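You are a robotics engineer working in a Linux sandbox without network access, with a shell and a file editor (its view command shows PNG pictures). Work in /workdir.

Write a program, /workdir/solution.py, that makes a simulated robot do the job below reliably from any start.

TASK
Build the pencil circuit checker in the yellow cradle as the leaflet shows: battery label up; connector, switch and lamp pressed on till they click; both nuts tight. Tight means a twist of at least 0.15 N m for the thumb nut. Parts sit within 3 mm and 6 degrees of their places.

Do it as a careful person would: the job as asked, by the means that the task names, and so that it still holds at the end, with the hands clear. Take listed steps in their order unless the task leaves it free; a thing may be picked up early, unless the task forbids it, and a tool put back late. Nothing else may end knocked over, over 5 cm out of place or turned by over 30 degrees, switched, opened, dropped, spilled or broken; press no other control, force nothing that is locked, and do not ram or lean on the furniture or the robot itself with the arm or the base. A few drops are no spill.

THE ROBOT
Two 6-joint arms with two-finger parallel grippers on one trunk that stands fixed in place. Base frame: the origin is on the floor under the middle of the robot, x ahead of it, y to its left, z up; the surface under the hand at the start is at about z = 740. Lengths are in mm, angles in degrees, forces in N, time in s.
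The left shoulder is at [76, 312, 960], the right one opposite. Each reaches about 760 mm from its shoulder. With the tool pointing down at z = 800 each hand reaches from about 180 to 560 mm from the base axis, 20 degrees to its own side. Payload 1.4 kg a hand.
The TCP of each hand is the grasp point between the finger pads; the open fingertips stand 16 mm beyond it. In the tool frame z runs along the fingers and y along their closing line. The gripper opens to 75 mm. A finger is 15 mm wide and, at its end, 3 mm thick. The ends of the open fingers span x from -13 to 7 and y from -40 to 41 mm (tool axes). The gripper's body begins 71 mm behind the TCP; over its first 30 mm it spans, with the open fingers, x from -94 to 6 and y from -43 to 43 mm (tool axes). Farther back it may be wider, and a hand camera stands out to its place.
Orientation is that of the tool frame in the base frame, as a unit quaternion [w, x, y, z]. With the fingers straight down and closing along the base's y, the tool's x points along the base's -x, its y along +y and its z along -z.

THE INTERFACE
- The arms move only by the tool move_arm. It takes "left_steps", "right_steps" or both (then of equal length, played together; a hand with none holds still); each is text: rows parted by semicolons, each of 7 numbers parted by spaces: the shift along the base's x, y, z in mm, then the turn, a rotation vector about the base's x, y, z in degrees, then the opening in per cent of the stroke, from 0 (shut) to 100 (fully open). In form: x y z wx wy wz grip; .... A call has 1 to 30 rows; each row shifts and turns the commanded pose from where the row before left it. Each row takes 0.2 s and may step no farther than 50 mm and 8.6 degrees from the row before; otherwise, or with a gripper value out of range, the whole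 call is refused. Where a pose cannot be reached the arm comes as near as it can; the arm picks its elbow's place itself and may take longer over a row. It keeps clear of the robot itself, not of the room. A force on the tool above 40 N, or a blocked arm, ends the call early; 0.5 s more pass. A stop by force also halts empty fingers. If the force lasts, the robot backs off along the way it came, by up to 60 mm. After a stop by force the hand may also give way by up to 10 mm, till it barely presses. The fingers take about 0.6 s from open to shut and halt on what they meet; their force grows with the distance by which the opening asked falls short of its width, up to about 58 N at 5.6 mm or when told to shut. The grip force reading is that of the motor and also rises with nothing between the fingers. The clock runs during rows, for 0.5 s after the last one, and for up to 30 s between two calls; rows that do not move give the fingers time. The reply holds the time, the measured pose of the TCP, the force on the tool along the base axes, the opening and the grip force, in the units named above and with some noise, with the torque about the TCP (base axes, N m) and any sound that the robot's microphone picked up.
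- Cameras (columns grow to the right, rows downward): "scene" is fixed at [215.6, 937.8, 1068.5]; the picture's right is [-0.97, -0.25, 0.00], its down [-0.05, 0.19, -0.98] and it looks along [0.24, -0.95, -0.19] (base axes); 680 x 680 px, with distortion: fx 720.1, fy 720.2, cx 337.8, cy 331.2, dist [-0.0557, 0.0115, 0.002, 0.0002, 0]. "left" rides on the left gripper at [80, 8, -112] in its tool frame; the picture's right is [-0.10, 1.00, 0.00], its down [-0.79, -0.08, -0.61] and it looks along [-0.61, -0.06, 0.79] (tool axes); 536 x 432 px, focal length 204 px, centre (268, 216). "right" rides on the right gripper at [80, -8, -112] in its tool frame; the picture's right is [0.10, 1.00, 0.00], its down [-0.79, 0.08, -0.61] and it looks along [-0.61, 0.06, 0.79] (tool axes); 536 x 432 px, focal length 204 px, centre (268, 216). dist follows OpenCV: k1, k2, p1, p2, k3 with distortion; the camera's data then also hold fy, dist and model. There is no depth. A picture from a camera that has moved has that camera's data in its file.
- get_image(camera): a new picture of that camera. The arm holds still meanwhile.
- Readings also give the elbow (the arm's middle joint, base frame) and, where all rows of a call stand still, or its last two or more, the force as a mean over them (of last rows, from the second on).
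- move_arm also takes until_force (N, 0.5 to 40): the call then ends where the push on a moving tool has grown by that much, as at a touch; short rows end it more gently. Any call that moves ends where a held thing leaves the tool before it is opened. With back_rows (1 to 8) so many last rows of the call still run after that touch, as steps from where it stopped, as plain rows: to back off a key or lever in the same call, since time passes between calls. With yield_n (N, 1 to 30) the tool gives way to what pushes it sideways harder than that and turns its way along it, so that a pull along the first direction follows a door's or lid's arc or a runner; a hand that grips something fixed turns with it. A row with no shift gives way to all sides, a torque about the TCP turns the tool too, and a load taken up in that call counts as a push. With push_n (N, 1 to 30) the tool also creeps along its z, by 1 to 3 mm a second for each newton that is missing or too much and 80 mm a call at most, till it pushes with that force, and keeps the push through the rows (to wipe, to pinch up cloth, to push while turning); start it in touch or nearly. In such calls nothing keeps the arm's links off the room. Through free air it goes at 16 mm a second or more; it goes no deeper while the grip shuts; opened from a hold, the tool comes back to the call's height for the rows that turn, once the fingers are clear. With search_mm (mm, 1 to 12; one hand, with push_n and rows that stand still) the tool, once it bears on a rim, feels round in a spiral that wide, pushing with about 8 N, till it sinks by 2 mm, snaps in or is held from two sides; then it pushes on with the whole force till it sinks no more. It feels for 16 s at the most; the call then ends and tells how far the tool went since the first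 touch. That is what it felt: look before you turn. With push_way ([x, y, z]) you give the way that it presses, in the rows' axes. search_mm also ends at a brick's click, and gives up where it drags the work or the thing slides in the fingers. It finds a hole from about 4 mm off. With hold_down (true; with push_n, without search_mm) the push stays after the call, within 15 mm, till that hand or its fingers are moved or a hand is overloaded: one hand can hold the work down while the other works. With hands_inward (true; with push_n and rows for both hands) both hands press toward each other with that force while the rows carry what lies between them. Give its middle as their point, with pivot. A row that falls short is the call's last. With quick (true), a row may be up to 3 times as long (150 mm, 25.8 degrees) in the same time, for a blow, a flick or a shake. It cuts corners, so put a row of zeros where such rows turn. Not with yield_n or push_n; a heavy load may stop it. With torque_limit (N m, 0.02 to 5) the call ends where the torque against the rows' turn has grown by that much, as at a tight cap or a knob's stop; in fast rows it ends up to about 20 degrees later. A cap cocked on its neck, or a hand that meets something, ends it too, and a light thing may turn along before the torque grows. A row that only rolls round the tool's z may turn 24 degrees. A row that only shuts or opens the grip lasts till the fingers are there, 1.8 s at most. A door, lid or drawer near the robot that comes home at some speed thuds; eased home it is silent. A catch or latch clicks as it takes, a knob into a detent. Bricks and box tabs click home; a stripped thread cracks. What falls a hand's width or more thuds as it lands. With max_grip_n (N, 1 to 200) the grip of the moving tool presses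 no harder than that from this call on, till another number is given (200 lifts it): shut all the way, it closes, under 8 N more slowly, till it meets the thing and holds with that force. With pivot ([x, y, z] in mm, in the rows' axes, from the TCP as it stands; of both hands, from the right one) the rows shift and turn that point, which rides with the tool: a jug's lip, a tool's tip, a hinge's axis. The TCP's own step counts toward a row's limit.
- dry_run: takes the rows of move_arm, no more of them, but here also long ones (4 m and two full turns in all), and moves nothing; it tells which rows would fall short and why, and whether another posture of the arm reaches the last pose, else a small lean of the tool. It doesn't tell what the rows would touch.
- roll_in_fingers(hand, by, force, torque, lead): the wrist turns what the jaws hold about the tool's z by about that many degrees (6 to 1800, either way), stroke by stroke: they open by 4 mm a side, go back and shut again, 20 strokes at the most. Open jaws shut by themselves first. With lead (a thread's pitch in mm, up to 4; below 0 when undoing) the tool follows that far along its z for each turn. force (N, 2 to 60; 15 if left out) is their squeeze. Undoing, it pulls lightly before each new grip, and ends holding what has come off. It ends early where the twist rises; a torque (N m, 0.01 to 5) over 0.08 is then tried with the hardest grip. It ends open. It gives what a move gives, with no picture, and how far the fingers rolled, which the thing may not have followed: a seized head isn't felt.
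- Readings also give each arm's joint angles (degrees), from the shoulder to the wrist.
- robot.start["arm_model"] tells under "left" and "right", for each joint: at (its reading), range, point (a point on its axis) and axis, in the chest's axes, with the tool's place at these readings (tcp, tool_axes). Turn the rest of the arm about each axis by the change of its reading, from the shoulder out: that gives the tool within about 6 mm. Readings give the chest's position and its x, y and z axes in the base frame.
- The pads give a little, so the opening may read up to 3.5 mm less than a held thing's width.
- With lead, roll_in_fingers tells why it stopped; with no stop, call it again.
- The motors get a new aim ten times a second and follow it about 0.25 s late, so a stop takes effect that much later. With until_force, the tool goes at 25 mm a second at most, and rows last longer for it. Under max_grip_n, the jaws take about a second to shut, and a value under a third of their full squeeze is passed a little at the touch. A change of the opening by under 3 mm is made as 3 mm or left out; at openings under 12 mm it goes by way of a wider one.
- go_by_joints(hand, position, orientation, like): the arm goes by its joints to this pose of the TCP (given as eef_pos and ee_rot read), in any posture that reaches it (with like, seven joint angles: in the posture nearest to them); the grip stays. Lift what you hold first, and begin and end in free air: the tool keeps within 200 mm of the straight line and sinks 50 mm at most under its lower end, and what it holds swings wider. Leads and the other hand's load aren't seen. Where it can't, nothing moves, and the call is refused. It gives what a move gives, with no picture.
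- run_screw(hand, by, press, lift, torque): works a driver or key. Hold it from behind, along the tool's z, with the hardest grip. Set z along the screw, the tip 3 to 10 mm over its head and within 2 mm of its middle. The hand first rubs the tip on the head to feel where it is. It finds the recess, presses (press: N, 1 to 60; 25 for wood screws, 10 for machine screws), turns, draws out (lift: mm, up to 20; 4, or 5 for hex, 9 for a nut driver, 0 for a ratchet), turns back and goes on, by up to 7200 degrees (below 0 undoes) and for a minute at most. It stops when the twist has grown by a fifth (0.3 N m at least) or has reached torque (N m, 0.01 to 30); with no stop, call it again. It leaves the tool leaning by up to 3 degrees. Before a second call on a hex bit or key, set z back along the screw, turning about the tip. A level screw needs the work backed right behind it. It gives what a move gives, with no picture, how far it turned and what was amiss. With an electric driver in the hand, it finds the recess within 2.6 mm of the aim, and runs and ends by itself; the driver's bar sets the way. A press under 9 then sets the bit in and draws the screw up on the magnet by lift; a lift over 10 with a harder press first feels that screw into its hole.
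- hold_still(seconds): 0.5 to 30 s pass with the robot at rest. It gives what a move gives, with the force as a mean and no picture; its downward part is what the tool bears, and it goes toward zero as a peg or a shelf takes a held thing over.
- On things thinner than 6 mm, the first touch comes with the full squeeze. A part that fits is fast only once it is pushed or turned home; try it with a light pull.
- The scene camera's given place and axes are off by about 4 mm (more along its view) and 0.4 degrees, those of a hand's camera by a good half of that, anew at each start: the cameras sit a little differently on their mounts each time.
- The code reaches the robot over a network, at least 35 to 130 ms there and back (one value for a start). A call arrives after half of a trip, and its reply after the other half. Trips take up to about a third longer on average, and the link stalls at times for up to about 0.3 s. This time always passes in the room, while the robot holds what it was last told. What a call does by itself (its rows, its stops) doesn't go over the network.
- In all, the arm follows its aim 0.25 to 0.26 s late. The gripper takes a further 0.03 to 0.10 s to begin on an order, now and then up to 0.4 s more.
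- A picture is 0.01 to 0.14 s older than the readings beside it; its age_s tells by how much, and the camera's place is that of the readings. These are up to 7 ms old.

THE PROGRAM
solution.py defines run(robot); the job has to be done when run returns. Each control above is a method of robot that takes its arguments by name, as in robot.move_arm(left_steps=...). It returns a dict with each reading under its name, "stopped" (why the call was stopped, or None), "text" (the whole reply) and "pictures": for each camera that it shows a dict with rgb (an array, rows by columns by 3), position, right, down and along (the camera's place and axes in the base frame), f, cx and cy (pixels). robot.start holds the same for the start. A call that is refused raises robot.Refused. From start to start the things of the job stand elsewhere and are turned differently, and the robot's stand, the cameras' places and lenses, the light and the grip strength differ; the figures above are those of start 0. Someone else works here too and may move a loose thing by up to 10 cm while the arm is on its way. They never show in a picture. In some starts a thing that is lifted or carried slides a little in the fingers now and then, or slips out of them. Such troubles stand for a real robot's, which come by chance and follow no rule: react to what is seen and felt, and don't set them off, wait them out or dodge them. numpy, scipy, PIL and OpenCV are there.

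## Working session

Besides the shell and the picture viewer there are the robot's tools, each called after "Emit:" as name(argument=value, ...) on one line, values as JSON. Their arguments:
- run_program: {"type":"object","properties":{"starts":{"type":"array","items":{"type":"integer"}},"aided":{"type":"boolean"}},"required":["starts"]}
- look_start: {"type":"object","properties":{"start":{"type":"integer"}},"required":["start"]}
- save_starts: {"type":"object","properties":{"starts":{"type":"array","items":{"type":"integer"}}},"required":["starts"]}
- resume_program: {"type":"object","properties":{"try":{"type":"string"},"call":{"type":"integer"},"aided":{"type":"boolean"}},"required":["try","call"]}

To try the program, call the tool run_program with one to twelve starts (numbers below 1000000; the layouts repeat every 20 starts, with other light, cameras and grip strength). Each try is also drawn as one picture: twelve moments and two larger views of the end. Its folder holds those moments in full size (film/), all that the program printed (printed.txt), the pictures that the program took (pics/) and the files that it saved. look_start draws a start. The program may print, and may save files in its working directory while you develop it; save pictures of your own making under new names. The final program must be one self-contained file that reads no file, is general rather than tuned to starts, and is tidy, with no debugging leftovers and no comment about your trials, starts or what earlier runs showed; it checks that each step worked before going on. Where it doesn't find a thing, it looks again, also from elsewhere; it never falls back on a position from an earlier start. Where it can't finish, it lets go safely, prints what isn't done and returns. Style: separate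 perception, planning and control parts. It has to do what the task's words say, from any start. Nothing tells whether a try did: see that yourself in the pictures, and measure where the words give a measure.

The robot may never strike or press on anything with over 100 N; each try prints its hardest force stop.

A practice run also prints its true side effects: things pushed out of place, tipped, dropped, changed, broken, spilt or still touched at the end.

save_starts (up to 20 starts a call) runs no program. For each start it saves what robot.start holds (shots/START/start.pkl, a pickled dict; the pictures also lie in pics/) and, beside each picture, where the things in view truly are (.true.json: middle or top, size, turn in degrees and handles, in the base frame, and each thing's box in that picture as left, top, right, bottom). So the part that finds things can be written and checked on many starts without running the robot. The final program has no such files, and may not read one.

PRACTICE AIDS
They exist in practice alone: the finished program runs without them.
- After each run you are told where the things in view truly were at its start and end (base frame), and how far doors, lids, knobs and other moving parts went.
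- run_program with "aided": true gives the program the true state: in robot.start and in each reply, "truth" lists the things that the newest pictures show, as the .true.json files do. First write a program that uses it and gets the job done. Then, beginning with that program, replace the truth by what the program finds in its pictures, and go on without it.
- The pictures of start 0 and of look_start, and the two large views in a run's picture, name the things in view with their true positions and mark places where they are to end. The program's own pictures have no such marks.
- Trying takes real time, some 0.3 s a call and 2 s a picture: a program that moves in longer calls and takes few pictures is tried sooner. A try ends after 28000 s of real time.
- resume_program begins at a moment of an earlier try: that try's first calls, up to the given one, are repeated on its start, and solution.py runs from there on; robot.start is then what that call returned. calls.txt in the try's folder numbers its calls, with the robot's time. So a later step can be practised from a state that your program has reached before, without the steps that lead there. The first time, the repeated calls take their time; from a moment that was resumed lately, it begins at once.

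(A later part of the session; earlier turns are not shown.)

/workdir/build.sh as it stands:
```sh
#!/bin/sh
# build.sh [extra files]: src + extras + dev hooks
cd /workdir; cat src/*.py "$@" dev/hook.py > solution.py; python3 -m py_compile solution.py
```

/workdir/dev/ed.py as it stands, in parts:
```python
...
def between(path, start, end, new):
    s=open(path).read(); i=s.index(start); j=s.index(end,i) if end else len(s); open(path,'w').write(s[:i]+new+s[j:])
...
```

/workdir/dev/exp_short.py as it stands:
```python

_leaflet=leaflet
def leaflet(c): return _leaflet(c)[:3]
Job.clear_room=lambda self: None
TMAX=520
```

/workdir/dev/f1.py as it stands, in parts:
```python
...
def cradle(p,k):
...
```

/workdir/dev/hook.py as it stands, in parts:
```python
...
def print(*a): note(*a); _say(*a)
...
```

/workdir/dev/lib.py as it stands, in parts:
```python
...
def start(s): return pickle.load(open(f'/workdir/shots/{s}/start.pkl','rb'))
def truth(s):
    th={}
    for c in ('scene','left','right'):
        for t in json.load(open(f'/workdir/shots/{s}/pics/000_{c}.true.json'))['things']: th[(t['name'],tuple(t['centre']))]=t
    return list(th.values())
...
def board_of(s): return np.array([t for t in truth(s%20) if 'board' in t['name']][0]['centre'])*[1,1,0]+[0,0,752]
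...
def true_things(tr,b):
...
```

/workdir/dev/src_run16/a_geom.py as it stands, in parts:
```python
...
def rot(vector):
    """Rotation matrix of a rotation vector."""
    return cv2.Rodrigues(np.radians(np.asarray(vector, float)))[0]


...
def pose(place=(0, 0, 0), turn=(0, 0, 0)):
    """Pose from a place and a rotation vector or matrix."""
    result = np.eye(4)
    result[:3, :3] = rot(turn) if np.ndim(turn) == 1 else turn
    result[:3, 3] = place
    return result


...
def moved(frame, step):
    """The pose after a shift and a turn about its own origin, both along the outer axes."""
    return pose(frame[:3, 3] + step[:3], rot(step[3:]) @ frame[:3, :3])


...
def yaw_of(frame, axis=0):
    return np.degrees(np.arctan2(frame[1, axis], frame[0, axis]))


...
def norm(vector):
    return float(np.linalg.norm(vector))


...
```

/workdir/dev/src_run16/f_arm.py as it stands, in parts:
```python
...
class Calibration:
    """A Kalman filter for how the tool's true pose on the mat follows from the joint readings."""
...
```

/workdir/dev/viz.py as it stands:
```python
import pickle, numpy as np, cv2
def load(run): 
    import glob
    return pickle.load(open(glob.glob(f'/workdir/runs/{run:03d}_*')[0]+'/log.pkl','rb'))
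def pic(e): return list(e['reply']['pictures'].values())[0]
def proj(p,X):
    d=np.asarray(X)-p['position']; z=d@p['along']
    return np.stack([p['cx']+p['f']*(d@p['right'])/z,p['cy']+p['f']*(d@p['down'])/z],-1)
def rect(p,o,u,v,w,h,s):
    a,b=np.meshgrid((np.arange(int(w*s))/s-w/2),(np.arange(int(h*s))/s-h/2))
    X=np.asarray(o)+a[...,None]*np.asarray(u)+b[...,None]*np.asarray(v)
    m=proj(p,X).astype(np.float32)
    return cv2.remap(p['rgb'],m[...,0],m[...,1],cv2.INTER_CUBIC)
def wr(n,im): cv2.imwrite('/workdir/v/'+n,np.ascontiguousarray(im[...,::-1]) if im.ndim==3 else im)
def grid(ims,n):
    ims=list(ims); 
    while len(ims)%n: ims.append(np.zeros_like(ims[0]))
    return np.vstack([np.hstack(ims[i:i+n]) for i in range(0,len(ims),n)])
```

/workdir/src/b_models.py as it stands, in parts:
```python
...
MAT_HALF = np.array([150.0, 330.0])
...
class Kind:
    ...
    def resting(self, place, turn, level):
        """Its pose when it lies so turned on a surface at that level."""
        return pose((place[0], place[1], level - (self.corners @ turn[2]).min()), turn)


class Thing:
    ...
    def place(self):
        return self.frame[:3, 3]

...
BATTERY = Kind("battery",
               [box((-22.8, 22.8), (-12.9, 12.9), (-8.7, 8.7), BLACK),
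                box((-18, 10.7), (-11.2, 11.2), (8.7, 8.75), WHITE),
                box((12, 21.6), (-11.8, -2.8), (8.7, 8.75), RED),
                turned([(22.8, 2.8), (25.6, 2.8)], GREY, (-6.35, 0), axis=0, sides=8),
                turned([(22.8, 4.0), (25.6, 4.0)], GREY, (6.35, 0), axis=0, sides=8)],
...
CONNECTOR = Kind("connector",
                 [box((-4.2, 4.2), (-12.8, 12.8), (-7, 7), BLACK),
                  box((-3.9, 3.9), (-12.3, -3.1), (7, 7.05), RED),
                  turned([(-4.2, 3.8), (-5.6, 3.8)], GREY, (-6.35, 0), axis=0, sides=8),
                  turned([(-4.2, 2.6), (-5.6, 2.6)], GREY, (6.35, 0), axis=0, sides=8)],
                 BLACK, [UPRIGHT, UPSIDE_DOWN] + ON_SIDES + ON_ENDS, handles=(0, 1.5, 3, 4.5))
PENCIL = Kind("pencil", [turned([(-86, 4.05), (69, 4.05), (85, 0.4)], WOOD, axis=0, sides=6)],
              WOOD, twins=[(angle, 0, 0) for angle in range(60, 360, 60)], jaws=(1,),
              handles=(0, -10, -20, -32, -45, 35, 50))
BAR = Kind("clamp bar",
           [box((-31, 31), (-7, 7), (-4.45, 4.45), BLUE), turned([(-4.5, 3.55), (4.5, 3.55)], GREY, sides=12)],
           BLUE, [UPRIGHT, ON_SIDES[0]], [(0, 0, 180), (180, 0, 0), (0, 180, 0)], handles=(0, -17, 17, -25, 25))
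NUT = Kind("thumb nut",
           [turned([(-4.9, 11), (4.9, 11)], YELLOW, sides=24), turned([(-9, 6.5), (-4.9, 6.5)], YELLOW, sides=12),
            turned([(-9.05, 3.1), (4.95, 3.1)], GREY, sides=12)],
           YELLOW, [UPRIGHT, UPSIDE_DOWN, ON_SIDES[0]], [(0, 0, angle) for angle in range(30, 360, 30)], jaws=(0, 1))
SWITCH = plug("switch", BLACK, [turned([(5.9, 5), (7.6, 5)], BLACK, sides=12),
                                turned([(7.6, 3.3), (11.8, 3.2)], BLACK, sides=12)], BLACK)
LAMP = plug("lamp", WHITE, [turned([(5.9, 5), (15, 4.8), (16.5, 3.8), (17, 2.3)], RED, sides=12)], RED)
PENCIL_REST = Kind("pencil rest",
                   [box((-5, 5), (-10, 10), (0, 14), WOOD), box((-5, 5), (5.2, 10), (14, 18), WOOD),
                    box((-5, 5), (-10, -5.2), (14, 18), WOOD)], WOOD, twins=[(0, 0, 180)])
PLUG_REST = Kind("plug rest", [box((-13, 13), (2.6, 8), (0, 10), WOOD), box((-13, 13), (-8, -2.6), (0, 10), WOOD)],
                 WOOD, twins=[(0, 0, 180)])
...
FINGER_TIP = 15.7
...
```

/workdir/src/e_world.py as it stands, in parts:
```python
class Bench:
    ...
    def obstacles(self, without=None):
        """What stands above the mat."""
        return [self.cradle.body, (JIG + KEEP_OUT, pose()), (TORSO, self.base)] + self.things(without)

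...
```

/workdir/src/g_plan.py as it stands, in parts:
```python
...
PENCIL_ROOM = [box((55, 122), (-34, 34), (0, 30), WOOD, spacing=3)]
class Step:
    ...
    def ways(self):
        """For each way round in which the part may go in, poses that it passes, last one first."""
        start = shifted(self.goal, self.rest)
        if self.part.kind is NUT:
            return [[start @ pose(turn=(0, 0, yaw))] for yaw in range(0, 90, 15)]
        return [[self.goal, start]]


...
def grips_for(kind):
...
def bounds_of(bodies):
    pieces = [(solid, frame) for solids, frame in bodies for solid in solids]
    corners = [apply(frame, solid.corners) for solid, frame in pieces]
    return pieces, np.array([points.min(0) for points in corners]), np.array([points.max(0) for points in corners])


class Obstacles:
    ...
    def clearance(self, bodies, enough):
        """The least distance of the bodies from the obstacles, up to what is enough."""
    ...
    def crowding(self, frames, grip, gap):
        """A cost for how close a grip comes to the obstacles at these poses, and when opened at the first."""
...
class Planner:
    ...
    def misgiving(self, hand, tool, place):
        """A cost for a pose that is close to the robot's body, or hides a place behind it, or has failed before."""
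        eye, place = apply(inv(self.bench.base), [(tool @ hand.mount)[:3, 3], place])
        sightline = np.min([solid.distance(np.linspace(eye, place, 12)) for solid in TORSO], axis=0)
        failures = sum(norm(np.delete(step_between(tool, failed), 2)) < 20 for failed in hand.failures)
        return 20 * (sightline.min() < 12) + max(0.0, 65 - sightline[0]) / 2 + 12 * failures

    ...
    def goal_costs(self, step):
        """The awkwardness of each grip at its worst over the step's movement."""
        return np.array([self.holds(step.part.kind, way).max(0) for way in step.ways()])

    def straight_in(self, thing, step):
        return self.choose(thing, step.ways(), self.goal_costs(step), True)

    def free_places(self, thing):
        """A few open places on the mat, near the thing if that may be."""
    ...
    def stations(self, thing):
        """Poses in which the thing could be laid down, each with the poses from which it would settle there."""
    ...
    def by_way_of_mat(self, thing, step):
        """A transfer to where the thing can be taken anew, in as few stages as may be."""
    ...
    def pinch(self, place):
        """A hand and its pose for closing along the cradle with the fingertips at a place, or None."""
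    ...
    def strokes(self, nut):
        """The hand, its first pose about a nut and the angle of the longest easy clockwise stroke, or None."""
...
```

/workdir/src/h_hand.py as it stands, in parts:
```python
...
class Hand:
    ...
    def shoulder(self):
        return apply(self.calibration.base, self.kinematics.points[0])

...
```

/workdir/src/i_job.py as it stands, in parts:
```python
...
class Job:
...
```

```bash
cd /workdir && cat src/b_models.py src/e_world.py; cat dev/t9.py; cat tr.sh
```

```text
# ======================================================================================
# Models of the kit, the work board and the gripper
# ======================================================================================

GREEN, BLACK, WHITE, RED, BLUE, YELLOW, WOOD, GREY = range(8)

GRID_PITCH = 10.0
HEAVY_LINE_AT = (0.0, 30.0)             # every fifth line from these is heavy
MAT_HALF = np.array([150.0, 330.0])
TABLE_LEVEL = -12.0
TABLE_IN_BASE = 740.0

STUDS_X = (-44.0, 50.0)
STUD_TOP = 42.0
THREAD_PITCH = 1.25
NOTCH_Y = 23.0
SOCKET_X = -88.0
BETWEEN_POSTS = np.array([-34.3, 40.3])


def cradle_solids():
    solids = [box((-103, 60), (-29.7, 29.7), (0, 5), YELLOW),
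              box((-103, -73), (0, 29.7), (5, 14), BLACK),
              box((-103, -73), (-29.7, 0), (5, 14), WHITE),
              box((-29.2, -26.3), (-15.8, 15.8), (5, 13.9), YELLOW)]
    for side in (1, -1):
        solids += [box((-26, 18), (13.8 * side, 15.7 * side), (5, 9), YELLOW),
                   box((-60.9, -56.6), (16.1 * side, 29.9 * side), (5, 22), YELLOW),
                   box((23.2, 39.3), (5 * side, 9 * side), (5, 5.05), RED)]
        solids += [turned([(14, 2.05), (14.05, 2.05)], GREY, (SOCKET_X, y * side), sides=10) for y in (10, 20)]
    for x in STUDS_X:
        solids += [box((x - 9.7, x + 9.7), (-8, 8), (5, 22), YELLOW),
                   turned([(22, 2.95), (STUD_TOP - 0.8, 2.95), (STUD_TOP, 2.2)], GREY, (x, 0), sides=10)]
        for side in (1, -1):
            y = NOTCH_Y * side
            solids += [box((x + 7.7 * side, x + 9.7 * side), (-8, 8), (22, 26.8), YELLOW),
                       box((x - 5, x + 5), (y - 6.9, y + 6.9), (5, 15.5), YELLOW)]
            solids += [box((x - 5, x + 5), (y + 4.7 * lip, y + 6.9 * lip), (15.5, 21.2), YELLOW) for lip in (1, -1)]
    return solids


CRADLE_MIDDLE = np.array([-16.0, 0.0, 8.0])     # of its yellow area
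JIG = [box((-71, 28), (30.3, 36.3), (0, 4), WOOD), box((-71, 28), (-36.3, -30.3), (0, 4), WOOD),
       box((-109.3, -103.3), (-22, 22), (0, 4), WOOD), box((60.3, 66.3), (-22, 22), (0, 4), WOOD)]
BOARD = [box(MAT_HALF[0] * np.array([-1, 1]), MAT_HALF[1] * np.array([-1, 1]), (TABLE_LEVEL, 0), GREEN)]

# Room that is left to the leaning leaflet behind the board and to the tubs beside it.
KEEP_OUT = [Solid([(x, y, z) for y in (-320, 240) for x, z in ((186, 25), (303, 255), (400, 25))], WHITE),
            box((-250, 300), (430, 700), (TABLE_LEVEL, 85), WHITE),
            box((-250, 400), (-700, -460), (TABLE_LEVEL, 85), WHITE)]

UPRIGHT, UPSIDE_DOWN = (0, 0, 0), (180, 0, 0)
ON_SIDES = [(90, 0, 0), (-90, 0, 0)]
ON_ENDS = [(0, 90, 0), (0, -90, 0)]


class Kind:
    """A kind of thing.  Its first solid is the body that the fingers hold, about its origin.

    telltale: the colour by which it is looked for.
    rests: the turns in which it can lie on a level surface.
    twins: the turns that leave it looking and working the same.
    jaws: the axes along which the fingers may close on it.
    handles: the places along its x at which they may do so.
    """

    def __init__(self, name, solids, telltale, rests=(UPRIGHT,), twins=(), jaws=(0, 1, 2), handles=(0,)):
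        self.name, self.solids, self.telltale, self.jaws, self.handles = name, solids, telltale, jaws, handles
        self.twins = [pose()] + [pose(turn=turn) for turn in twins]
        self.corners = np.vstack([solid.corners for solid in solids])
        self.radius = np.linalg.norm(self.corners, axis=1).max()
        self.mark = next(solid for solid in solids if solid.colour == telltale).corners.mean(0)
        self.lies = []
        for rest, yaw in itertools.product(rests, range(0, 360, 15)):
            turn = rot((0, 0, yaw)) @ rot(rest)
            if all(self.angle_between(turn, other) > 10 for other in self.lies):
                self.lies.append(turn)

    def nearest_twin(self, frame, other):
        """The pose that is equivalent to frame and turned most like the other."""
        return frame @ max(self.twins, key=lambda twin: np.sum(frame[:3, :3] @ twin[:3, :3] * other[:3, :3]))

    def angle_between(self, turn, other):
        likeness = max(np.sum(turn[:3, :3] @ twin[:3, :3] * other[:3, :3]) for twin in self.twins)
        return np.degrees(np.arccos(np.clip((likeness - 1) / 2, -1, 1)))

    def resting(self, place, turn, level):
        """Its pose when it lies so turned on a surface at that level."""
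        return pose((place[0], place[1], level - (self.corners @ turn[2]).min()), turn)


class Thing:
    def __init__(self, kind, frame):
        self.kind, self.frame = kind, frame

    @property
    def place(self):
        return self.frame[:3, 3]

    @property
    def body(self):
        return self.kind.solids, self.frame


def plug(name, colour, top, telltale):
    pins = [turned([(-14, 0.7), (-12.8, 1.5), (-6, 1.5)], GREY, (x, 0), sides=8) for x in (-5, 5)]
    return Kind(name, [box((-9.85, 9.85), (-7.85, 7.85), (-5.9, 5.9), colour)] + top + pins, telltale,
                [UPRIGHT, ON_SIDES[0], ON_ENDS[0]], [(0, 0, 180)], jaws=(0, 1))


CRADLE = Kind("cradle", cradle_solids(), YELLOW)
BATTERY = Kind("battery",
               [box((-22.8, 22.8), (-12.9, 12.9), (-8.7, 8.7), BLACK),
                box((-18, 10.7), (-11.2, 11.2), (8.7, 8.75), WHITE),
                box((12, 21.6), (-11.8, -2.8), (8.7, 8.75), RED),
                turned([(22.8, 2.8), (25.6, 2.8)], GREY, (-6.35, 0), axis=0, sides=8),
                turned([(22.8, 4.0), (25.6, 4.0)], GREY, (6.35, 0), axis=0, sides=8)],
               BLACK, [UPRIGHT, UPSIDE_DOWN] + ON_SIDES + ON_ENDS)
CONNECTOR = Kind("connector",
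                 [box((-4.2, 4.2), (-12.8, 12.8), (-7, 7), BLACK),
                  box((-3.9, 3.9), (-12.3, -3.1), (7, 7.05), RED),
                  turned([(-4.2, 3.8), (-5.6, 3.8)], GREY, (-6.35, 0), axis=0, sides=8),
                  turned([(-4.2, 2.6), (-5.6, 2.6)], GREY, (6.35, 0), axis=0, sides=8)],
                 BLACK, [UPRIGHT, UPSIDE_DOWN] + ON_SIDES + ON_ENDS, handles=(0, 1.5, 3, 4.5))
PENCIL = Kind("pencil", [turned([(-86, 4.05), (69, 4.05), (85, 0.4)], WOOD, axis=0, sides=6)],
              WOOD, twins=[(angle, 0, 0) for angle in range(60, 360, 60)], jaws=(1,),
              handles=(0, -10, -20, -32, -45, 35, 50))
BAR = Kind("clamp bar",
           [box((-31, 31), (-7, 7), (-4.45, 4.45), BLUE), turned([(-4.5, 3.55), (4.5, 3.55)], GREY, sides=12)],
           BLUE, [UPRIGHT, ON_SIDES[0]], [(0, 0, 180), (180, 0, 0), (0, 180, 0)], handles=(0, -17, 17, -25, 25))
NUT = Kind("thumb nut",
           [turned([(-4.9, 11), (4.9, 11)], YELLOW, sides=24), turned([(-9, 6.5), (-4.9, 6.5)], YELLOW, sides=12),
            turned([(-9.05, 3.1), (4.95, 3.1)], GREY, sides=12)],
           YELLOW, [UPRIGHT, UPSIDE_DOWN, ON_SIDES[0]], [(0, 0, angle) for angle in range(30, 360, 30)], jaws=(0, 1))
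SWITCH = plug("switch", BLACK, [turned([(5.9, 5), (7.6, 5)], BLACK, sides=12),
                                turned([(7.6, 3.3), (11.8, 3.2)], BLACK, sides=12)], BLACK)
LAMP = plug("lamp", WHITE, [turned([(5.9, 5), (15, 4.8), (16.5, 3.8), (17, 2.3)], RED, sides=12)], RED)
PENCIL_REST = Kind("pencil rest",
                   [box((-5, 5), (-10, 10), (0, 14), WOOD), box((-5, 5), (5.2, 10), (14, 18), WOOD),
                    box((-5, 5), (-10, -5.2), (14, 18), WOOD)], WOOD, twins=[(0, 0, 180)])
PLUG_REST = Kind("plug rest", [box((-13, 13), (2.6, 8), (0, 10), WOOD), box((-13, 13), (-8, -2.6), (0, 10), WOOD)],
                 WOOD, twins=[(0, 0, 180)])
PENCIL_REST_LEVEL = 14.0
PLUG_REST_LEVEL = 10.0
BATTERY_AT_WALL = pose((-3.2, 0, 13.7))
CONNECTOR_ON_BATTERY = pose((29.8, 0, 0))
PLUGS = (SWITCH, LAMP)
KIT = {BATTERY: 1, CONNECTOR: 1, PENCIL: 2, BAR: 2, NUT: 2, SWITCH: 1, LAMP: 1}

FULL_OPENING = 75.0
FINGER_TIP = 15.7
# A finger in tool axes: z, its front and back edges in x, and its thickness at the front.
FINGER_SECTIONS = [(FINGER_TIP, 5.5, -6.0, 2.9), (0.0, 7.4, -18.5, 4.1), (-15.0, 7.8, -28.5, 6.6),
                   (-30.0, 7.7, -41.5, 13.3), (-58.0, 8.4, -75.0, 23.6), (-72.0, 8.4, -94.0, 28.0)]
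FINGER_RELIEF = (0.3, 0.3, 0.45, 1.25, 1.25, 1.25)
PALM = [box((-96, 12), (-66, 66), (-105, -66), BLACK), box((-82, -6), (-38, 38), (-270, -105), BLACK)]
CAMERA_BODY = [Solid(apply(pose((80, 0, -112), (0, -37.7, 0)), list(itertools.product((-22, 22), (-30, 30), (-26, 2)))),
                     BLACK)]

# The table and the robot's platform, trunk and shoulders, in the robot's base frame.
TABLE_EDGE = 208.0
TABLE = [box((TABLE_EDGE, 1000), (-750, 750), (700, TABLE_IN_BASE), WHITE, spacing=50)]
TORSO = [box((-300, 176), (-425, 425), (700, 828), GREY, spacing=50),
         turned([(828, 125), (1400, 125)], GREY, sides=10, spacing=50)]
TORSO += [turned([(828, 70), (1010, 70)], GREY, (60, y), sides=10, spacing=50) for y in (-300, 300)]


def finger_solids(side):
    rings = [[(x, side * y, z) for x, y in ((front, gap), (front, thick), (back, gap), (back, min(thick, 5.0)))]
             for (z, front, back, thick), gap in zip(FINGER_SECTIONS, FINGER_RELIEF)]
    return [Solid(lower + upper, BLACK) for lower, upper in zip(rings, rings[1:])]


FINGERS = {side: finger_solids(side) for side in (1, -1)}


def gripper_bodies(tool, opening):
    return [(FINGERS[side], tool @ pose((0, side * opening / 2, 0))) for side in FINGERS] + [(PALM, tool)]


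def corners_of(bodies):
    return np.vstack([apply(frame, solid.corners) for solids, frame in bodies for solid in solids])


GRIPPER_CORNERS = corners_of(gripper_bodies(pose(), 30) + [(CAMERA_BODY, pose())])


def support_level(place):
    return 0.0 if np.all(np.abs(place[:2]) < MAT_HALF) else TABLE_LEVEL



class Bench:
    """What is known to be where.

    doubtful: loose things that want a closer look.  mirages: things that such a look did not bear out.
    """

    def __init__(self):
        self.base = pose()
        self.cradle = Thing(CRADLE, pose())
        self.loose, self.fitted, self.rests = [], [], []
        self.doubtful, self.mirages = set(), []
        self.last_seen = {}

    def things(self, without=None):
        return [thing.body for thing in self.loose + self.fitted + self.rests if thing is not without]

    def scenery(self, without=None):
        """What a camera may see."""
        return [self.cradle.body, (JIG + BOARD, pose()), (TABLE + TORSO, self.base)] + self.things(without)

    def obstacles(self, without=None):
        """What stands above the mat."""
        return [self.cradle.body, (JIG + KEEP_OUT, pose()), (TORSO, self.base)] + self.things(without)

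    def missing(self):
        """The kinds of which a part has not been found."""
        known = [thing.kind for thing in self.loose + self.fitted]
        return [kind for kind, count in KIT.items() if known.count(kind) < count]

    def forget(self, thing):
        (self.loose if thing in self.loose else self.fitted).remove(thing)
        self.last_seen[thing.kind] = thing.place

    def vanished(self, things, views):
        """Those of the things that should show in the views but do not."""
        weights = [(thing, *weigh(thing, views, self.scenery(thing))) for thing in things]
        note('   weights', *['%s %.2f/%.0f' % (thing.kind.name[:3], gain / (due + 1), due) for thing, gain, due in weights])  #D
        return [thing for thing, gain, due in weights if due > 250 and gain < 0.1 * due]

    def discover(self, views, least_merit, leaning=False):
        """Drops the loose parts that the views show to be gone, and adds the missing ones that they show."""
        for thing in self.vanished(self.loose, views):
            self.forget(thing)
        for merit, thing in find_things(views, self.missing(), self.scenery(), leaning):
            note('   found', thing.kind.name, '%.2f' % merit, thing.place, thing.frame[2, :3], '%.0f' % yaw_of(thing.frame))  #D
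            on_table = apply(inv(self.base), thing.place)[0] > TABLE_EDGE - 8
            mirage = any(other.kind is thing.kind and norm(other.place - thing.place) < 15 for other in self.mirages)
            if merit > (SURE_MERIT if mirage else least_merit) and on_table and thing.kind in self.missing():
                self.loose.append(thing)
                if merit < SURE_MERIT:
                    self.doubtful.add(thing)

    def discover_rests(self, views):
        found = find_things(views, [PENCIL_REST, PLUG_REST], self.scenery())
        self.rests += [thing for _, thing in found if support_level(thing.place) == 0]

exec(open('dev/lib.py').read())
note=print
class R: pass
def mkjob(s):
    r=R(); r.start=start(s); j=Job(r); b=board_of(s)
    for h in j.hands: h.calibration=Calibration(h.kinematics,pose(-b))
    j.bench.base=pose(-b); j.bench.loose=[Thing(k,f) for k,f in true_things(truth(s),b)]
    for t in j.bench.loose:
        if t.kind is PENCIL: t.frame=pose(t.place)
    j.bench.rests=[Thing(PENCIL_REST,pose((x,y,0))) for x in (-55,45) for y in (125,175)]+[Thing(PLUG_REST,pose((x,-250,0),(0,0,90))) for x in (-45,55)]
    if s==9: j.bench.loose.append(Thing(BAR,BAR.resting((-168.4,39),rot((0,0,91))@rot((90,0,0)),-12)))
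    if s==15: j.bench.loose.append(Thing(SWITCH,SWITCH.resting((3.8,-356.6),rot((0,0,-20))@rot((90,0,0)),-12)))
    if s==3: j.bench.loose.append(Thing(SWITCH,SWITCH.resting((172,-259),rot((0,0,-50))@rot((0,90,0)),-12)))
    return j
if __name__=='__main__':
  if len(sys.argv)>2: note=lambda *a:None
  for s in map(int,sys.argv[1:]):
    j=mkjob(s); steps=j.steps; out=[]; t0=time.time()
    def settle(t,tr):
        turn=max([l@tw[:3,:3] for l in t.kind.lies for tw in t.kind.twins],key=lambda l:np.sum(l*tr.destination[:3,:3]))
        t.frame=t.kind.resting(tr.destination[:3,3],turn,2*(t.kind in (SWITCH,LAMP) and turn[2,2]>.9))
    def show(t,tr): out.append('%s%s:%s%.0f/%.0f'%('' if tr.final else '*',t.kind.name[:3],tr.hand.side[0],*[np.degrees(np.arccos(min(1,-(f@tr.grip.tool)[2,2]))) for f in (tr.source,tr.destination)]))
    for st in steps:
        if st.kind is PENCIL:
            room=Obstacles([(PENCIL_ROOM,pose())])
            for t in j.bench.loose:
                if room.clearance([t.body],1)<1:
                    tr=j.planner.by_way_of_mat(t,next(x for x in steps if x.kind is t.kind)); show(t,tr); settle(t,tr)
        for i in range(4):
            things=[t for t in j.bench.loose if t.kind is st.kind]; tr=None
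            for plan,t in itertools.product((j.planner.straight_in,j.planner.by_way_of_mat),things):
                tr=plan(t,st)
                if tr: break
            if not tr: out.append('FAIL '+st.name+str(len(things))); break
            show(t,tr)
            if tr.final:
                j.bench.loose.remove(t); t.frame=tr.destination; st.kind is CONNECTOR and out.append(str((tr.grip.tool@[0,0,FINGER_TIP,1])[:3].round(1))); j.bench.fitted.append(t)
                if st.kind is NUT: h,g,y=j.planner.strokes(t); out.append('(%s%.0f:%d..%d)'%(h.side[0],np.degrees(np.arccos(-g[2,2])),y[0],y[-1]))
                break
            settle(t,tr)
    print(s,'%.0fs'%(time.time()-t0),*out)
#!/bin/sh
# tr.sh run start from to : part of a trace
sed -n "/$3/,/$4/p" /workdir/runs/$(printf %03d $1)_start$2/trace.txt | sed 's/array//g; s/  */ /g; s/\[ /[/g; s/ \]/]/g; s/-0\.\([] ]\)/0\1/g; s/\([0-9]\)\.\([] ,]\)/\1\2/g; s/, / /g; s/\([-[ ]\)0\./\1./g' | cut -c1-${5:-220}
```

```bash
cd /workdir && cat > dev/t9.py <<'EOF'
exec(open('dev/lib.py').read())
note=print
class R: pass
def mkjob(s):
    r=R(); r.start=start(s); j=Job(r); b=board_of(s)
    for h in j.hands: h.calibration=Calibration(h.kinematics,pose(-b))
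    j.bench.base=pose(-b); j.bench.loose=[Thing(k,f) for k,f in true_things(truth(s),b)]
    for t in j.bench.loose:
        if t.kind is PENCIL: t.frame=pose(t.place)
    j.bench.rests=[Thing(PENCIL_REST,pose((x,y,0))) for x in (-55,45) for y in (125,175)]+[Thing(PLUG_REST,pose((x,-250,0),(0,0,90))) for x in (-45,55)]
    if s==9: j.bench.loose.append(Thing(BAR,BAR.resting((-168.4,39),rot((0,0,91))@rot((90,0,0)),-12)))
    if s==15: j.bench.loose.append(Thing(SWITCH,SWITCH.resting((3.8,-356.6),rot((0,0,-20))@rot((90,0,0)),-12)))
    if s==3: j.bench.loose.append(Thing(SWITCH,SWITCH.resting((172,-259),rot((0,0,-50))@rot((0,90,0)),-12)))
    return j
if __name__=='__main__':
  if len(sys.argv)>2: note=lambda *a:None
  rng=np.random.default_rng(1)
  for s in map(int,sys.argv[1:]):
    j=mkjob(s); steps=j.steps; out=[]; t0=time.time()
    def settle(t,tr):
        turn=max([l@tw[:3,:3] for l in t.kind.lies for tw in t.kind.twins],key=lambda l:np.sum(l*tr.destination[:3,:3]))
        t.frame=t.kind.resting(tr.destination[:3,3],turn,2*(t.kind in (SWITCH,LAMP) and turn[2,2]>.9))
    def show(t,tr): out.append('%s%s:%s%.0f/%.0f'%('' if tr.final else '*',t.kind.name[:3],tr.hand.side[0],*[np.degrees(np.arccos(min(1,-(f@tr.grip.tool)[2,2]))) for f in (tr.source,tr.destination)]))
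    for st in steps:
        kind=st.part.kind
        if kind is PENCIL:
            room=Obstacles([(PENCIL_ROOM,pose())])
            for t in j.bench.loose:
                if t.kind is not PENCIL and room.clearance([t.body],1)<1:
                    tr=j.planner.by_way_of_mat(t,next(x for x in steps if x.part.kind is t.kind)); show(t,tr); settle(t,tr)
        for i in range(4):
            things=[t for t in j.bench.loose if t.kind is kind]; tr=None
            for plan,t in itertools.product((j.planner.straight_in,j.planner.by_way_of_mat),things):
                tr=plan(t,st)
                if tr: break
            if not tr: out.append('FAIL '+st.name+str(len(things))); break
            show(t,tr)
            if tr.final:
                j.bench.loose.remove(t); st.part.frame=tr.destination; j.bench.fitted.append(st.part)
                if kind is BATTERY: st.part.frame=moved(st.part.frame,np.array([rng.uniform(-.8,2.2),rng.uniform(-.7,.7),0,0,0,rng.uniform(-2,2)])); out.append('b%.1f'%st.part.place[0])
                if kind is CONNECTOR:
                    out.append(str((tr.grip.tool@[0,0,FINGER_TIP,1])[:3].round(1)))
                    h,tool=j.planner.pinch((3,0,13.7)); out.append('pinch %s%.0f'%(h.side[0],np.degrees(np.arccos(-tool[2,2]))))
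                if kind is NUT: h,g,y=j.planner.strokes(st.part); out.append('(%s%.0f:%d)'%(h.side[0],np.degrees(np.arccos(-g[2,2])),y))
                break
            settle(t,tr)
    print(s,'%.0fs'%(time.time()-t0),*out,flush=True)
EOF
export OMP_NUM_THREADS=1; (python3 dev/t9.py 0 1 2 3 4 5 6 7 8 9 > /tmp/a.txt 2>&1 &  python3 dev/t9.py 10 11 12 13 14 15 16 17 18 19 > /tmp/b.txt 2>&1; wait); cat /tmp/a.txt /tmp/b.txt
```

```text
0 2s bat:l23/23 b-1.9 con:l23/23 [ 5.1  0.  -1.4] pinch l5 pen:l23/23 pen:l23/23 cla:l38/38 cla:r30/30 thu:l30/30 (l30:90) thu:l22/22 (l10:95) swi:r23/22 lam:r15/15
1 4s bat:l15/15 b-0.6 con:l23/23 [4.5 0.  0. ] pinch r0 *cla:r23/23 pen:l23/23 pen:l15/15 cla:r8/8 cla:l7/7 thu:l30/30 (r10:95) thu:r0/0 (r0:235) swi:r8/8 lam:r0/0
2 6s bat:l15/15 b-0.9 con:l23/23 [ 5.6  0.  -2.8] pinch l15 *cla:r38/38 *cla:l30/30 pen:l23/23 pen:l15/15 cla:r15/15 cla:l8/8 thu:l22/22 (l25:95) thu:r0/0 (l10:95) swi:r30/30 lam:r15/15
3 13s bat:l30/30 b-3.3 *con:l0/0 con:r23/23 [ 5.6  0.  -2.8] pinch r0 pen:r23/23 pen:r23/23 cla:r22/22 cla:r0/0 thu:r0/0 (r10:95) thu:r0/0 (r0:235) *swi:r45/45 *swi:r0/0 *swi:r30/37 swi:r0/0 lam:r0/0
4 13s bat:l23/23 b-2.4 FAIL connector1 *cla:r22/22 pen:r15/15 pen:r8/8 cla:r8/8 cla:r0/0 thu:r0/0 (r0:235) thu:r0/0 (r0:235) swi:r0/0 lam:r0/0
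5 1s bat:l0/0 b-2.0 con:l0/0 [ 0.   0.  -1.5] pinch l0 pen:l8/8 pen:l0/0 cla:r8/8 cla:l0/0 thu:r0/0 (l0:95) thu:r0/0 (l0:235) swi:r0/0 lam:r15/15
6 1s bat:l8/8 b-2.8 con:l15/15 [ 3.4  0.  -1.4] pinch l0 pen:l15/15 pen:l8/8 cla:l30/30 cla:r15/15 thu:l0/0 (l10:95) thu:r0/0 (l0:235) swi:r0/0 lam:r0/0
7 3s bat:l15/15 b-2.6 con:l23/23 [ 5.6  0.  -2.8] pinch r0 *thu:r23/23 pen:l23/23 pen:l8/8 cla:l22/22 cla:r0/0 thu:r0/0 (r10:95) thu:r0/0 (r0:235) swi:r0/0 lam:r0/0
8 3s bat:l0/0 b-0.5 con:l8/8 [1.5 0.  0. ] pinch r0 *cla:r0/0 pen:l15/15 pen:l8/8 cla:l22/22 cla:r0/0 thu:r0/0 (r0:230) thu:r0/0 (l0:235) swi:r0/0 lam:r23/23
9 9s bat:l0/0 b-2.6 con:l0/0 [ 0.   0.  -1.5] pinch l0 *cla:l15/15 pen:l8/8 pen:l0/0 cla:l8/8 *cla:l15/15 *cla:l30/37 cla:l0/0 thu:l0/0 (l0:95) thu:r0/0 (l0:235) swi:r0/0 lam:r0/0
10 2s bat:l0/0 b-1.9 con:l0/0 [ 0.   0.  -1.5] pinch l0 pen:l0/0 pen:l0/0 cla:l0/0 cla:l0/0 thu:l0/0 (l0:235) thu:l0/0 (l0:240) swi:r8/8 lam:r0/0
11 1s bat:l15/15 b-0.6 con:l23/23 [4.5 0.  0. ] pinch r0 pen:l23/23 pen:l15/15 cla:r8/8 cla:l15/15 thu:l22/22 (r10:95) thu:r0/0 (r0:235) swi:r0/0 lam:r0/0
12 4s bat:l0/0 b-0.9 con:l0/0 [0. 0. 0.] pinch l0 *cla:l0/0 pen:l0/0 pen:l0/0 cla:l0/0 cla:l0/0 thu:r7/7 (l0:235) thu:r0/0 (l0:235) swi:r8/8 lam:r23/23
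13 1s bat:l0/0 b-3.3 con:l0/0 [ 0.   0.  -1.5] pinch l0 pen:l0/0 pen:l0/0 cla:r15/15 cla:l0/0 thu:r0/0 (l0:235) thu:r8/8 (l0:235) swi:r0/0 lam:r0/0
14 3s bat:l15/15 b-2.4 con:l23/23 [ 5.1  0.  -1.4] pinch l15 *cla:l15/15 pen:l23/23 pen:l15/15 cla:l15/15 cla:r8/8 thu:l22/22 (l25:95) thu:r0/0 (l10:95) swi:r0/0 lam:r0/0
15 2s bat:l15/15 b-2.0 con:l23/23 [ 5.1  0.  -1.4] pinch r0 pen:l23/23 pen:l15/15 cla:r15/15 cla:r0/0 thu:r23/23 (r10:95) thu:r0/0 (r0:235) *swi:r0/0 *swi:r30/37 swi:r0/0 lam:r0/0
16 1s bat:l15/15 b-2.8 con:l23/23 [ 5.1  0.  -1.4] pinch r0 pen:r15/15 pen:r0/0 cla:r0/0 cla:r0/0 thu:r0/0 (r0:235) thu:r0/0 (r0:235) swi:r0/0 lam:r15/15
17 6s bat:l0/0 b-2.6 con:l8/8 [ 1.7  0.  -1.5] pinch r0 *cla:r15/15 *cla:l15/15 pen:l15/15 pen:l0/0 cla:r0/0 cla:l0/0 thu:r0/0 (r0:230) thu:r0/0 (l0:235) swi:r0/0 lam:r0/0
18 4s bat:l8/8 b-0.5 con:l15/15 [3. 0. 0.] pinch l0 *cla:r23/23 pen:l15/15 pen:l8/8 cla:r15/15 cla:r0/0 thu:r8/8 (l10:95) thu:r0/0 (l0:235) swi:r0/0 lam:r15/15
19 1s bat:l0/0 b-2.6 con:l8/8 [ 1.9  0.  -3. ] pinch r0 pen:l15/15 pen:l0/0 cla:r0/0 cla:r15/15 thu:l0/0 (r0:230) thu:r0/0 (l0:235) swi:r0/0 lam:r7/7
```

```bash
cd /workdir && cat > /tmp/t.py <<'EOF'
import sys; sys.argv=['x']; __name__='x'
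exec(open('dev/t9.py').read())
note=lambda *a:None
for s in (4,3,0,1,2):
  j=mkjob(s); st=j.steps[1]; b=j.steps[0].part; j.bench.fitted.append(b); j.bench.loose=[t for t in j.bench.loose if t.kind is not BATTERY]
  t=next(t for t in j.bench.loose if t.kind is CONNECTOR); out=[]
  for x,y,yaw in [(-3.2,0,0),(-2.4,0,0),(-1,0,0),(-2.4,.7,0),(-2.4,-.7,0),(-2.4,0,2),(-2.4,0,-2),(-2.4,.7,2),(-1,-.7,-2)]:
    b.frame=pose((x,y,13.7),(0,0,yaw)); tr=j.planner.straight_in(t,st)
    out.append('-' if not tr else '%s%.0f'%(tr.hand.side[0],np.degrees(np.arccos(-tr.grip.tool[2,2]))))
  print(s,t.place,yaw_of(t.frame),out)
EOF
OMP_NUM_THREADS=1 python3 /tmp/t.py
```

```text
4 [-49.3 255.    7. ] 0.0 ['-', '-', '-', '-', '-', '-', '-', '-', '-']
3 [-49.3 255.    7. ] 0.0 ['-', '-', '-', '-', '-', '-', '-', '-', '-']
0 [-49.3 255.    7. ] 0.0 ['l23', 'l23', 'l23', 'l23', 'l23', 'l23', 'l23', 'l23', 'l23']
1 [-49.3 255.    7. ] 0.0 ['l23', 'l23', 'l23', 'l23', 'l23', 'l23', 'l23', 'l23', 'l23']
2 [-49.3 255.    7. ] 0.0 ['l23', 'l23', 'l23', 'l23', 'l23', 'l23', 'l23', 'l23', 'l23']
```

```bash
cd /workdir && cat > /tmp/t.py <<'EOF'
import sys; sys.argv=['x']; __name__='x'
exec(open('dev/t9.py').read())
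for s in (4,):
  j=mkjob(s); st=j.steps[1]; b=j.steps[0].part; j.bench.fitted.append(b); j.bench.loose=[t for t in j.bench.loose if t.kind is not BATTERY]
  t=next(t for t in j.bench.loose if t.kind is CONNECTOR); out=[]
  b.frame=pose((-2.4,0,13.7))
  P=j.planner
  onward=P.goal_costs(st); ob=Obstacles(j.bench.obstacles(t)); goals=st.ways()
  for way,side,i in np.argwhere(np.isfinite(onward)):
    g=grips_for(CONNECTOR)[i]
    c=ob.crowding(goals[way],g,3)
    if np.isfinite(c): print(side,g.tool[:3,2],g.tool[:3,0],(g.tool@[0,0,FINGER_TIP,1])[:3],'%.1f %.1f %.1f'%(onward[way,side,i],c,P.misgiving(j.hands[side],goals[0][0]@g.tool,goals[0][0][:3,3])))
  for x,y,yaw in [(-2.4,0,0),(-2.4,.7,0),(-2.4,-.7,0),(-2.4,0,2),(-2.4,0,-2)]:
    b.frame=pose((x,y,13.7),(0,0,yaw)); P.by_way_of_mat(t,st)
EOF
OMP_NUM_THREADS=1 python3 /tmp/t.py | awk 'NR%6==0 || /plan/' | cut -c1-200 | tail -40
```

```text
1 [ 0.  0. -1.] [-1.  0. -0.] [-0.  0.  2.] 6.2 2.8 0.0
1 [ 0.13  0.   -0.99] [-0.99  0.   -0.13] [1.5 0.  0. ] 6.0 3.1 0.0
1 [ 0.38  0.   -0.92] [-0.92  0.   -0.38] [2.23 0.   1.85] 8.1 8.4 0.0
1 [ 0.13  0.   -0.99] [-0.99  0.   -0.13] [ 3.2   0.   -1.49] 6.0 9.3 0.0
1 [ 0.38  0.   -0.92] [-0.92  0.   -0.38] [ 5.07  0.   -1.39] 8.1 5.1 0.0
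1 [ 0.26  0.   -0.97] [-0.97  0.   -0.26] [3.98 0.   1.93] 6.8 2.4 0.0
  plan connector False inf None
  plan connector False inf None
  plan connector False inf None
  plan connector False inf None
  plan connector False inf None
```

```bash
cd /workdir && cat dev/ed.py && cat > /tmp/e.py <<'EOF'
exec(open('dev/ed.py').read())
between(P,'    def free_places(self, thing):','    def stations(self, thing):','''    def free_places(self, thing):
        """A few open places on the mat: near the thing, and where both hands reach."""
        places = np.array(list(itertools.product(range(-130, 111, 20), range(-290, 291, 20))), float)
        _, lows, highs = bounds_of(self.bench.obstacles(thing) + [(PENCIL_ROOM, self.bench.cradle.frame)])
        outside = np.maximum(lows[:, :2] - places[:, None], places[:, None] - highs[:, :2]).clip(0)
        room = np.minimum(np.linalg.norm(outside, axis=2).min(1), (MAT_HALF - np.abs(places)).min(1) + 15)
        reaches = np.array([np.linalg.norm(places - hand.shoulder[:2], axis=1) for hand in self.hands])
        merit = np.minimum(room - min(thing.kind.radius, 40), 45) - 0.1 * abs(reaches.min(0) - 380)
        near, shared = 0.04 * np.linalg.norm(places - thing.place[:2], axis=1), 0.25 * reaches.max(0).clip(480)
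        for drawback in (near, shared, near, shared):
            place = places[(merit - drawback).argmax()]
            merit[np.linalg.norm(places - place, axis=1) < 70] = -np.inf
            yield place

''')
EOF
python3 /tmp/e.py; grep -n "def stations" -B3 src/g_plan.py | head; ./build.sh; export OMP_NUM_THREADS=1; (python3 dev/t9.py 0 1 2 3 4 5 6 7 8 9 > /tmp/a.txt 2>&1 &  python3 dev/t9.py 10 11 12 13 14 15 16 17 18 19 > /tmp/b.txt 2>&1; wait); cat /tmp/a.txt /tmp/b.txt | grep '\*\|FAIL\|Error' | sed 's/\[[^]]*\]//; s/([^)]*)//g; s/pinch [lr][0-9]*//'
```

```text
def sub(path, old, new, count=1):
    s=open(path).read(); assert old in s,(path,old); open(path,'w').write(s.replace(old,new,count))
def between(path, start, end, new):
    s=open(path).read(); i=s.index(start); j=s.index(end,i) if end else len(s); open(path,'w').write(s[:i]+new+s[j:])
G,M,V,D,F,W,A,P,H,J=('/workdir/src/'+n+'.py' for n in 'a_geom b_models c_view d_mat e_find e_world f_arm g_plan h_hand i_job'.split())
192-            merit[np.linalg.norm(places - place, axis=1) < 70] = -np.inf
193-            yield place
194-
195:    def stations(self, thing):
1 5s bat:l15/15 b-0.6 con:l23/23   *cla:r23/23 pen:l23/23 pen:l15/15 cla:r8/8 cla:l7/7 thu:l30/30  thu:r0/0  swi:r8/8 lam:r0/0
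2 7s bat:l15/15 b-0.9 con:l23/23   *cla:r38/38 *cla:l30/30 pen:l23/23 pen:l15/15 cla:l7/7 cla:l8/8 thu:l22/22  thu:r0/0  swi:r30/30 lam:r15/15
3 16s bat:l30/30 b-3.3 *con:l0/0 con:r15/15   pen:r23/23 pen:r23/23 cla:r22/22 cla:r0/0 thu:r0/0  thu:r0/0  *swi:r45/45 *swi:r0/0 swi:r45/45 lam:r0/0
4 18s bat:l23/23 b-2.4 *con:l0/0 con:r8/8   *cla:r22/22 pen:r15/15 pen:r15/15 cla:r8/8 cla:r0/0 thu:r0/0  thu:r0/0  swi:r0/0 lam:r0/0
7 4s bat:l15/15 b-2.6 con:l23/23   *thu:r23/23 pen:l23/23 pen:l8/8 cla:l22/22 cla:r0/0 thu:r0/0  thu:r0/0  swi:r0/0 lam:r0/0
8 4s bat:l0/0 b-0.5 con:l8/8   *cla:r0/0 pen:l15/15 pen:l8/8 cla:l22/22 cla:r0/0 thu:r0/0  thu:r0/0  swi:r0/0 lam:r23/23
9 12s bat:l0/0 b-2.6 con:l0/0   *cla:r15/15 pen:l8/8 pen:l0/0 cla:r0/0 *cla:l15/15 *cla:l30/37 cla:l0/0 thu:l0/0  thu:r0/0  swi:r0/0 lam:r0/0
12 5s bat:l0/0 b-0.9 con:l0/0   *cla:l0/0 pen:l0/0 pen:l0/0 cla:l0/0 cla:l0/0 thu:r7/7  thu:r0/0  swi:r8/8 lam:r23/23
14 4s bat:l15/15 b-2.4 con:l23/23   *cla:l15/15 pen:l23/23 pen:l15/15 cla:l15/15 cla:r8/8 thu:l22/22  thu:r0/0  swi:r0/0 lam:r0/0
15 3s bat:l15/15 b-2.0 con:l23/23   pen:l23/23 pen:l15/15 cla:r15/15 cla:r0/0 thu:r23/23  thu:r0/0  *swi:r0/0 *swi:r38/30 swi:r0/0 lam:r0/0
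17 7s bat:l0/0 b-2.6 con:l8/8   *cla:r15/15 *cla:l15/15 pen:l15/15 pen:l0/0 cla:r0/0 cla:r0/0 thu:r0/0  thu:r0/0  swi:r0/0 lam:r0/0
18 4s bat:l8/8 b-0.5 con:l15/15   *cla:r23/23 pen:l15/15 pen:l8/8 cla:l15/15 cla:r0/0 thu:r8/8  thu:r0/0  swi:r0/0 lam:r15/15
```

```bash
cd /workdir && ./build.sh dev/exp_short.py
```

```text
(no output)
```

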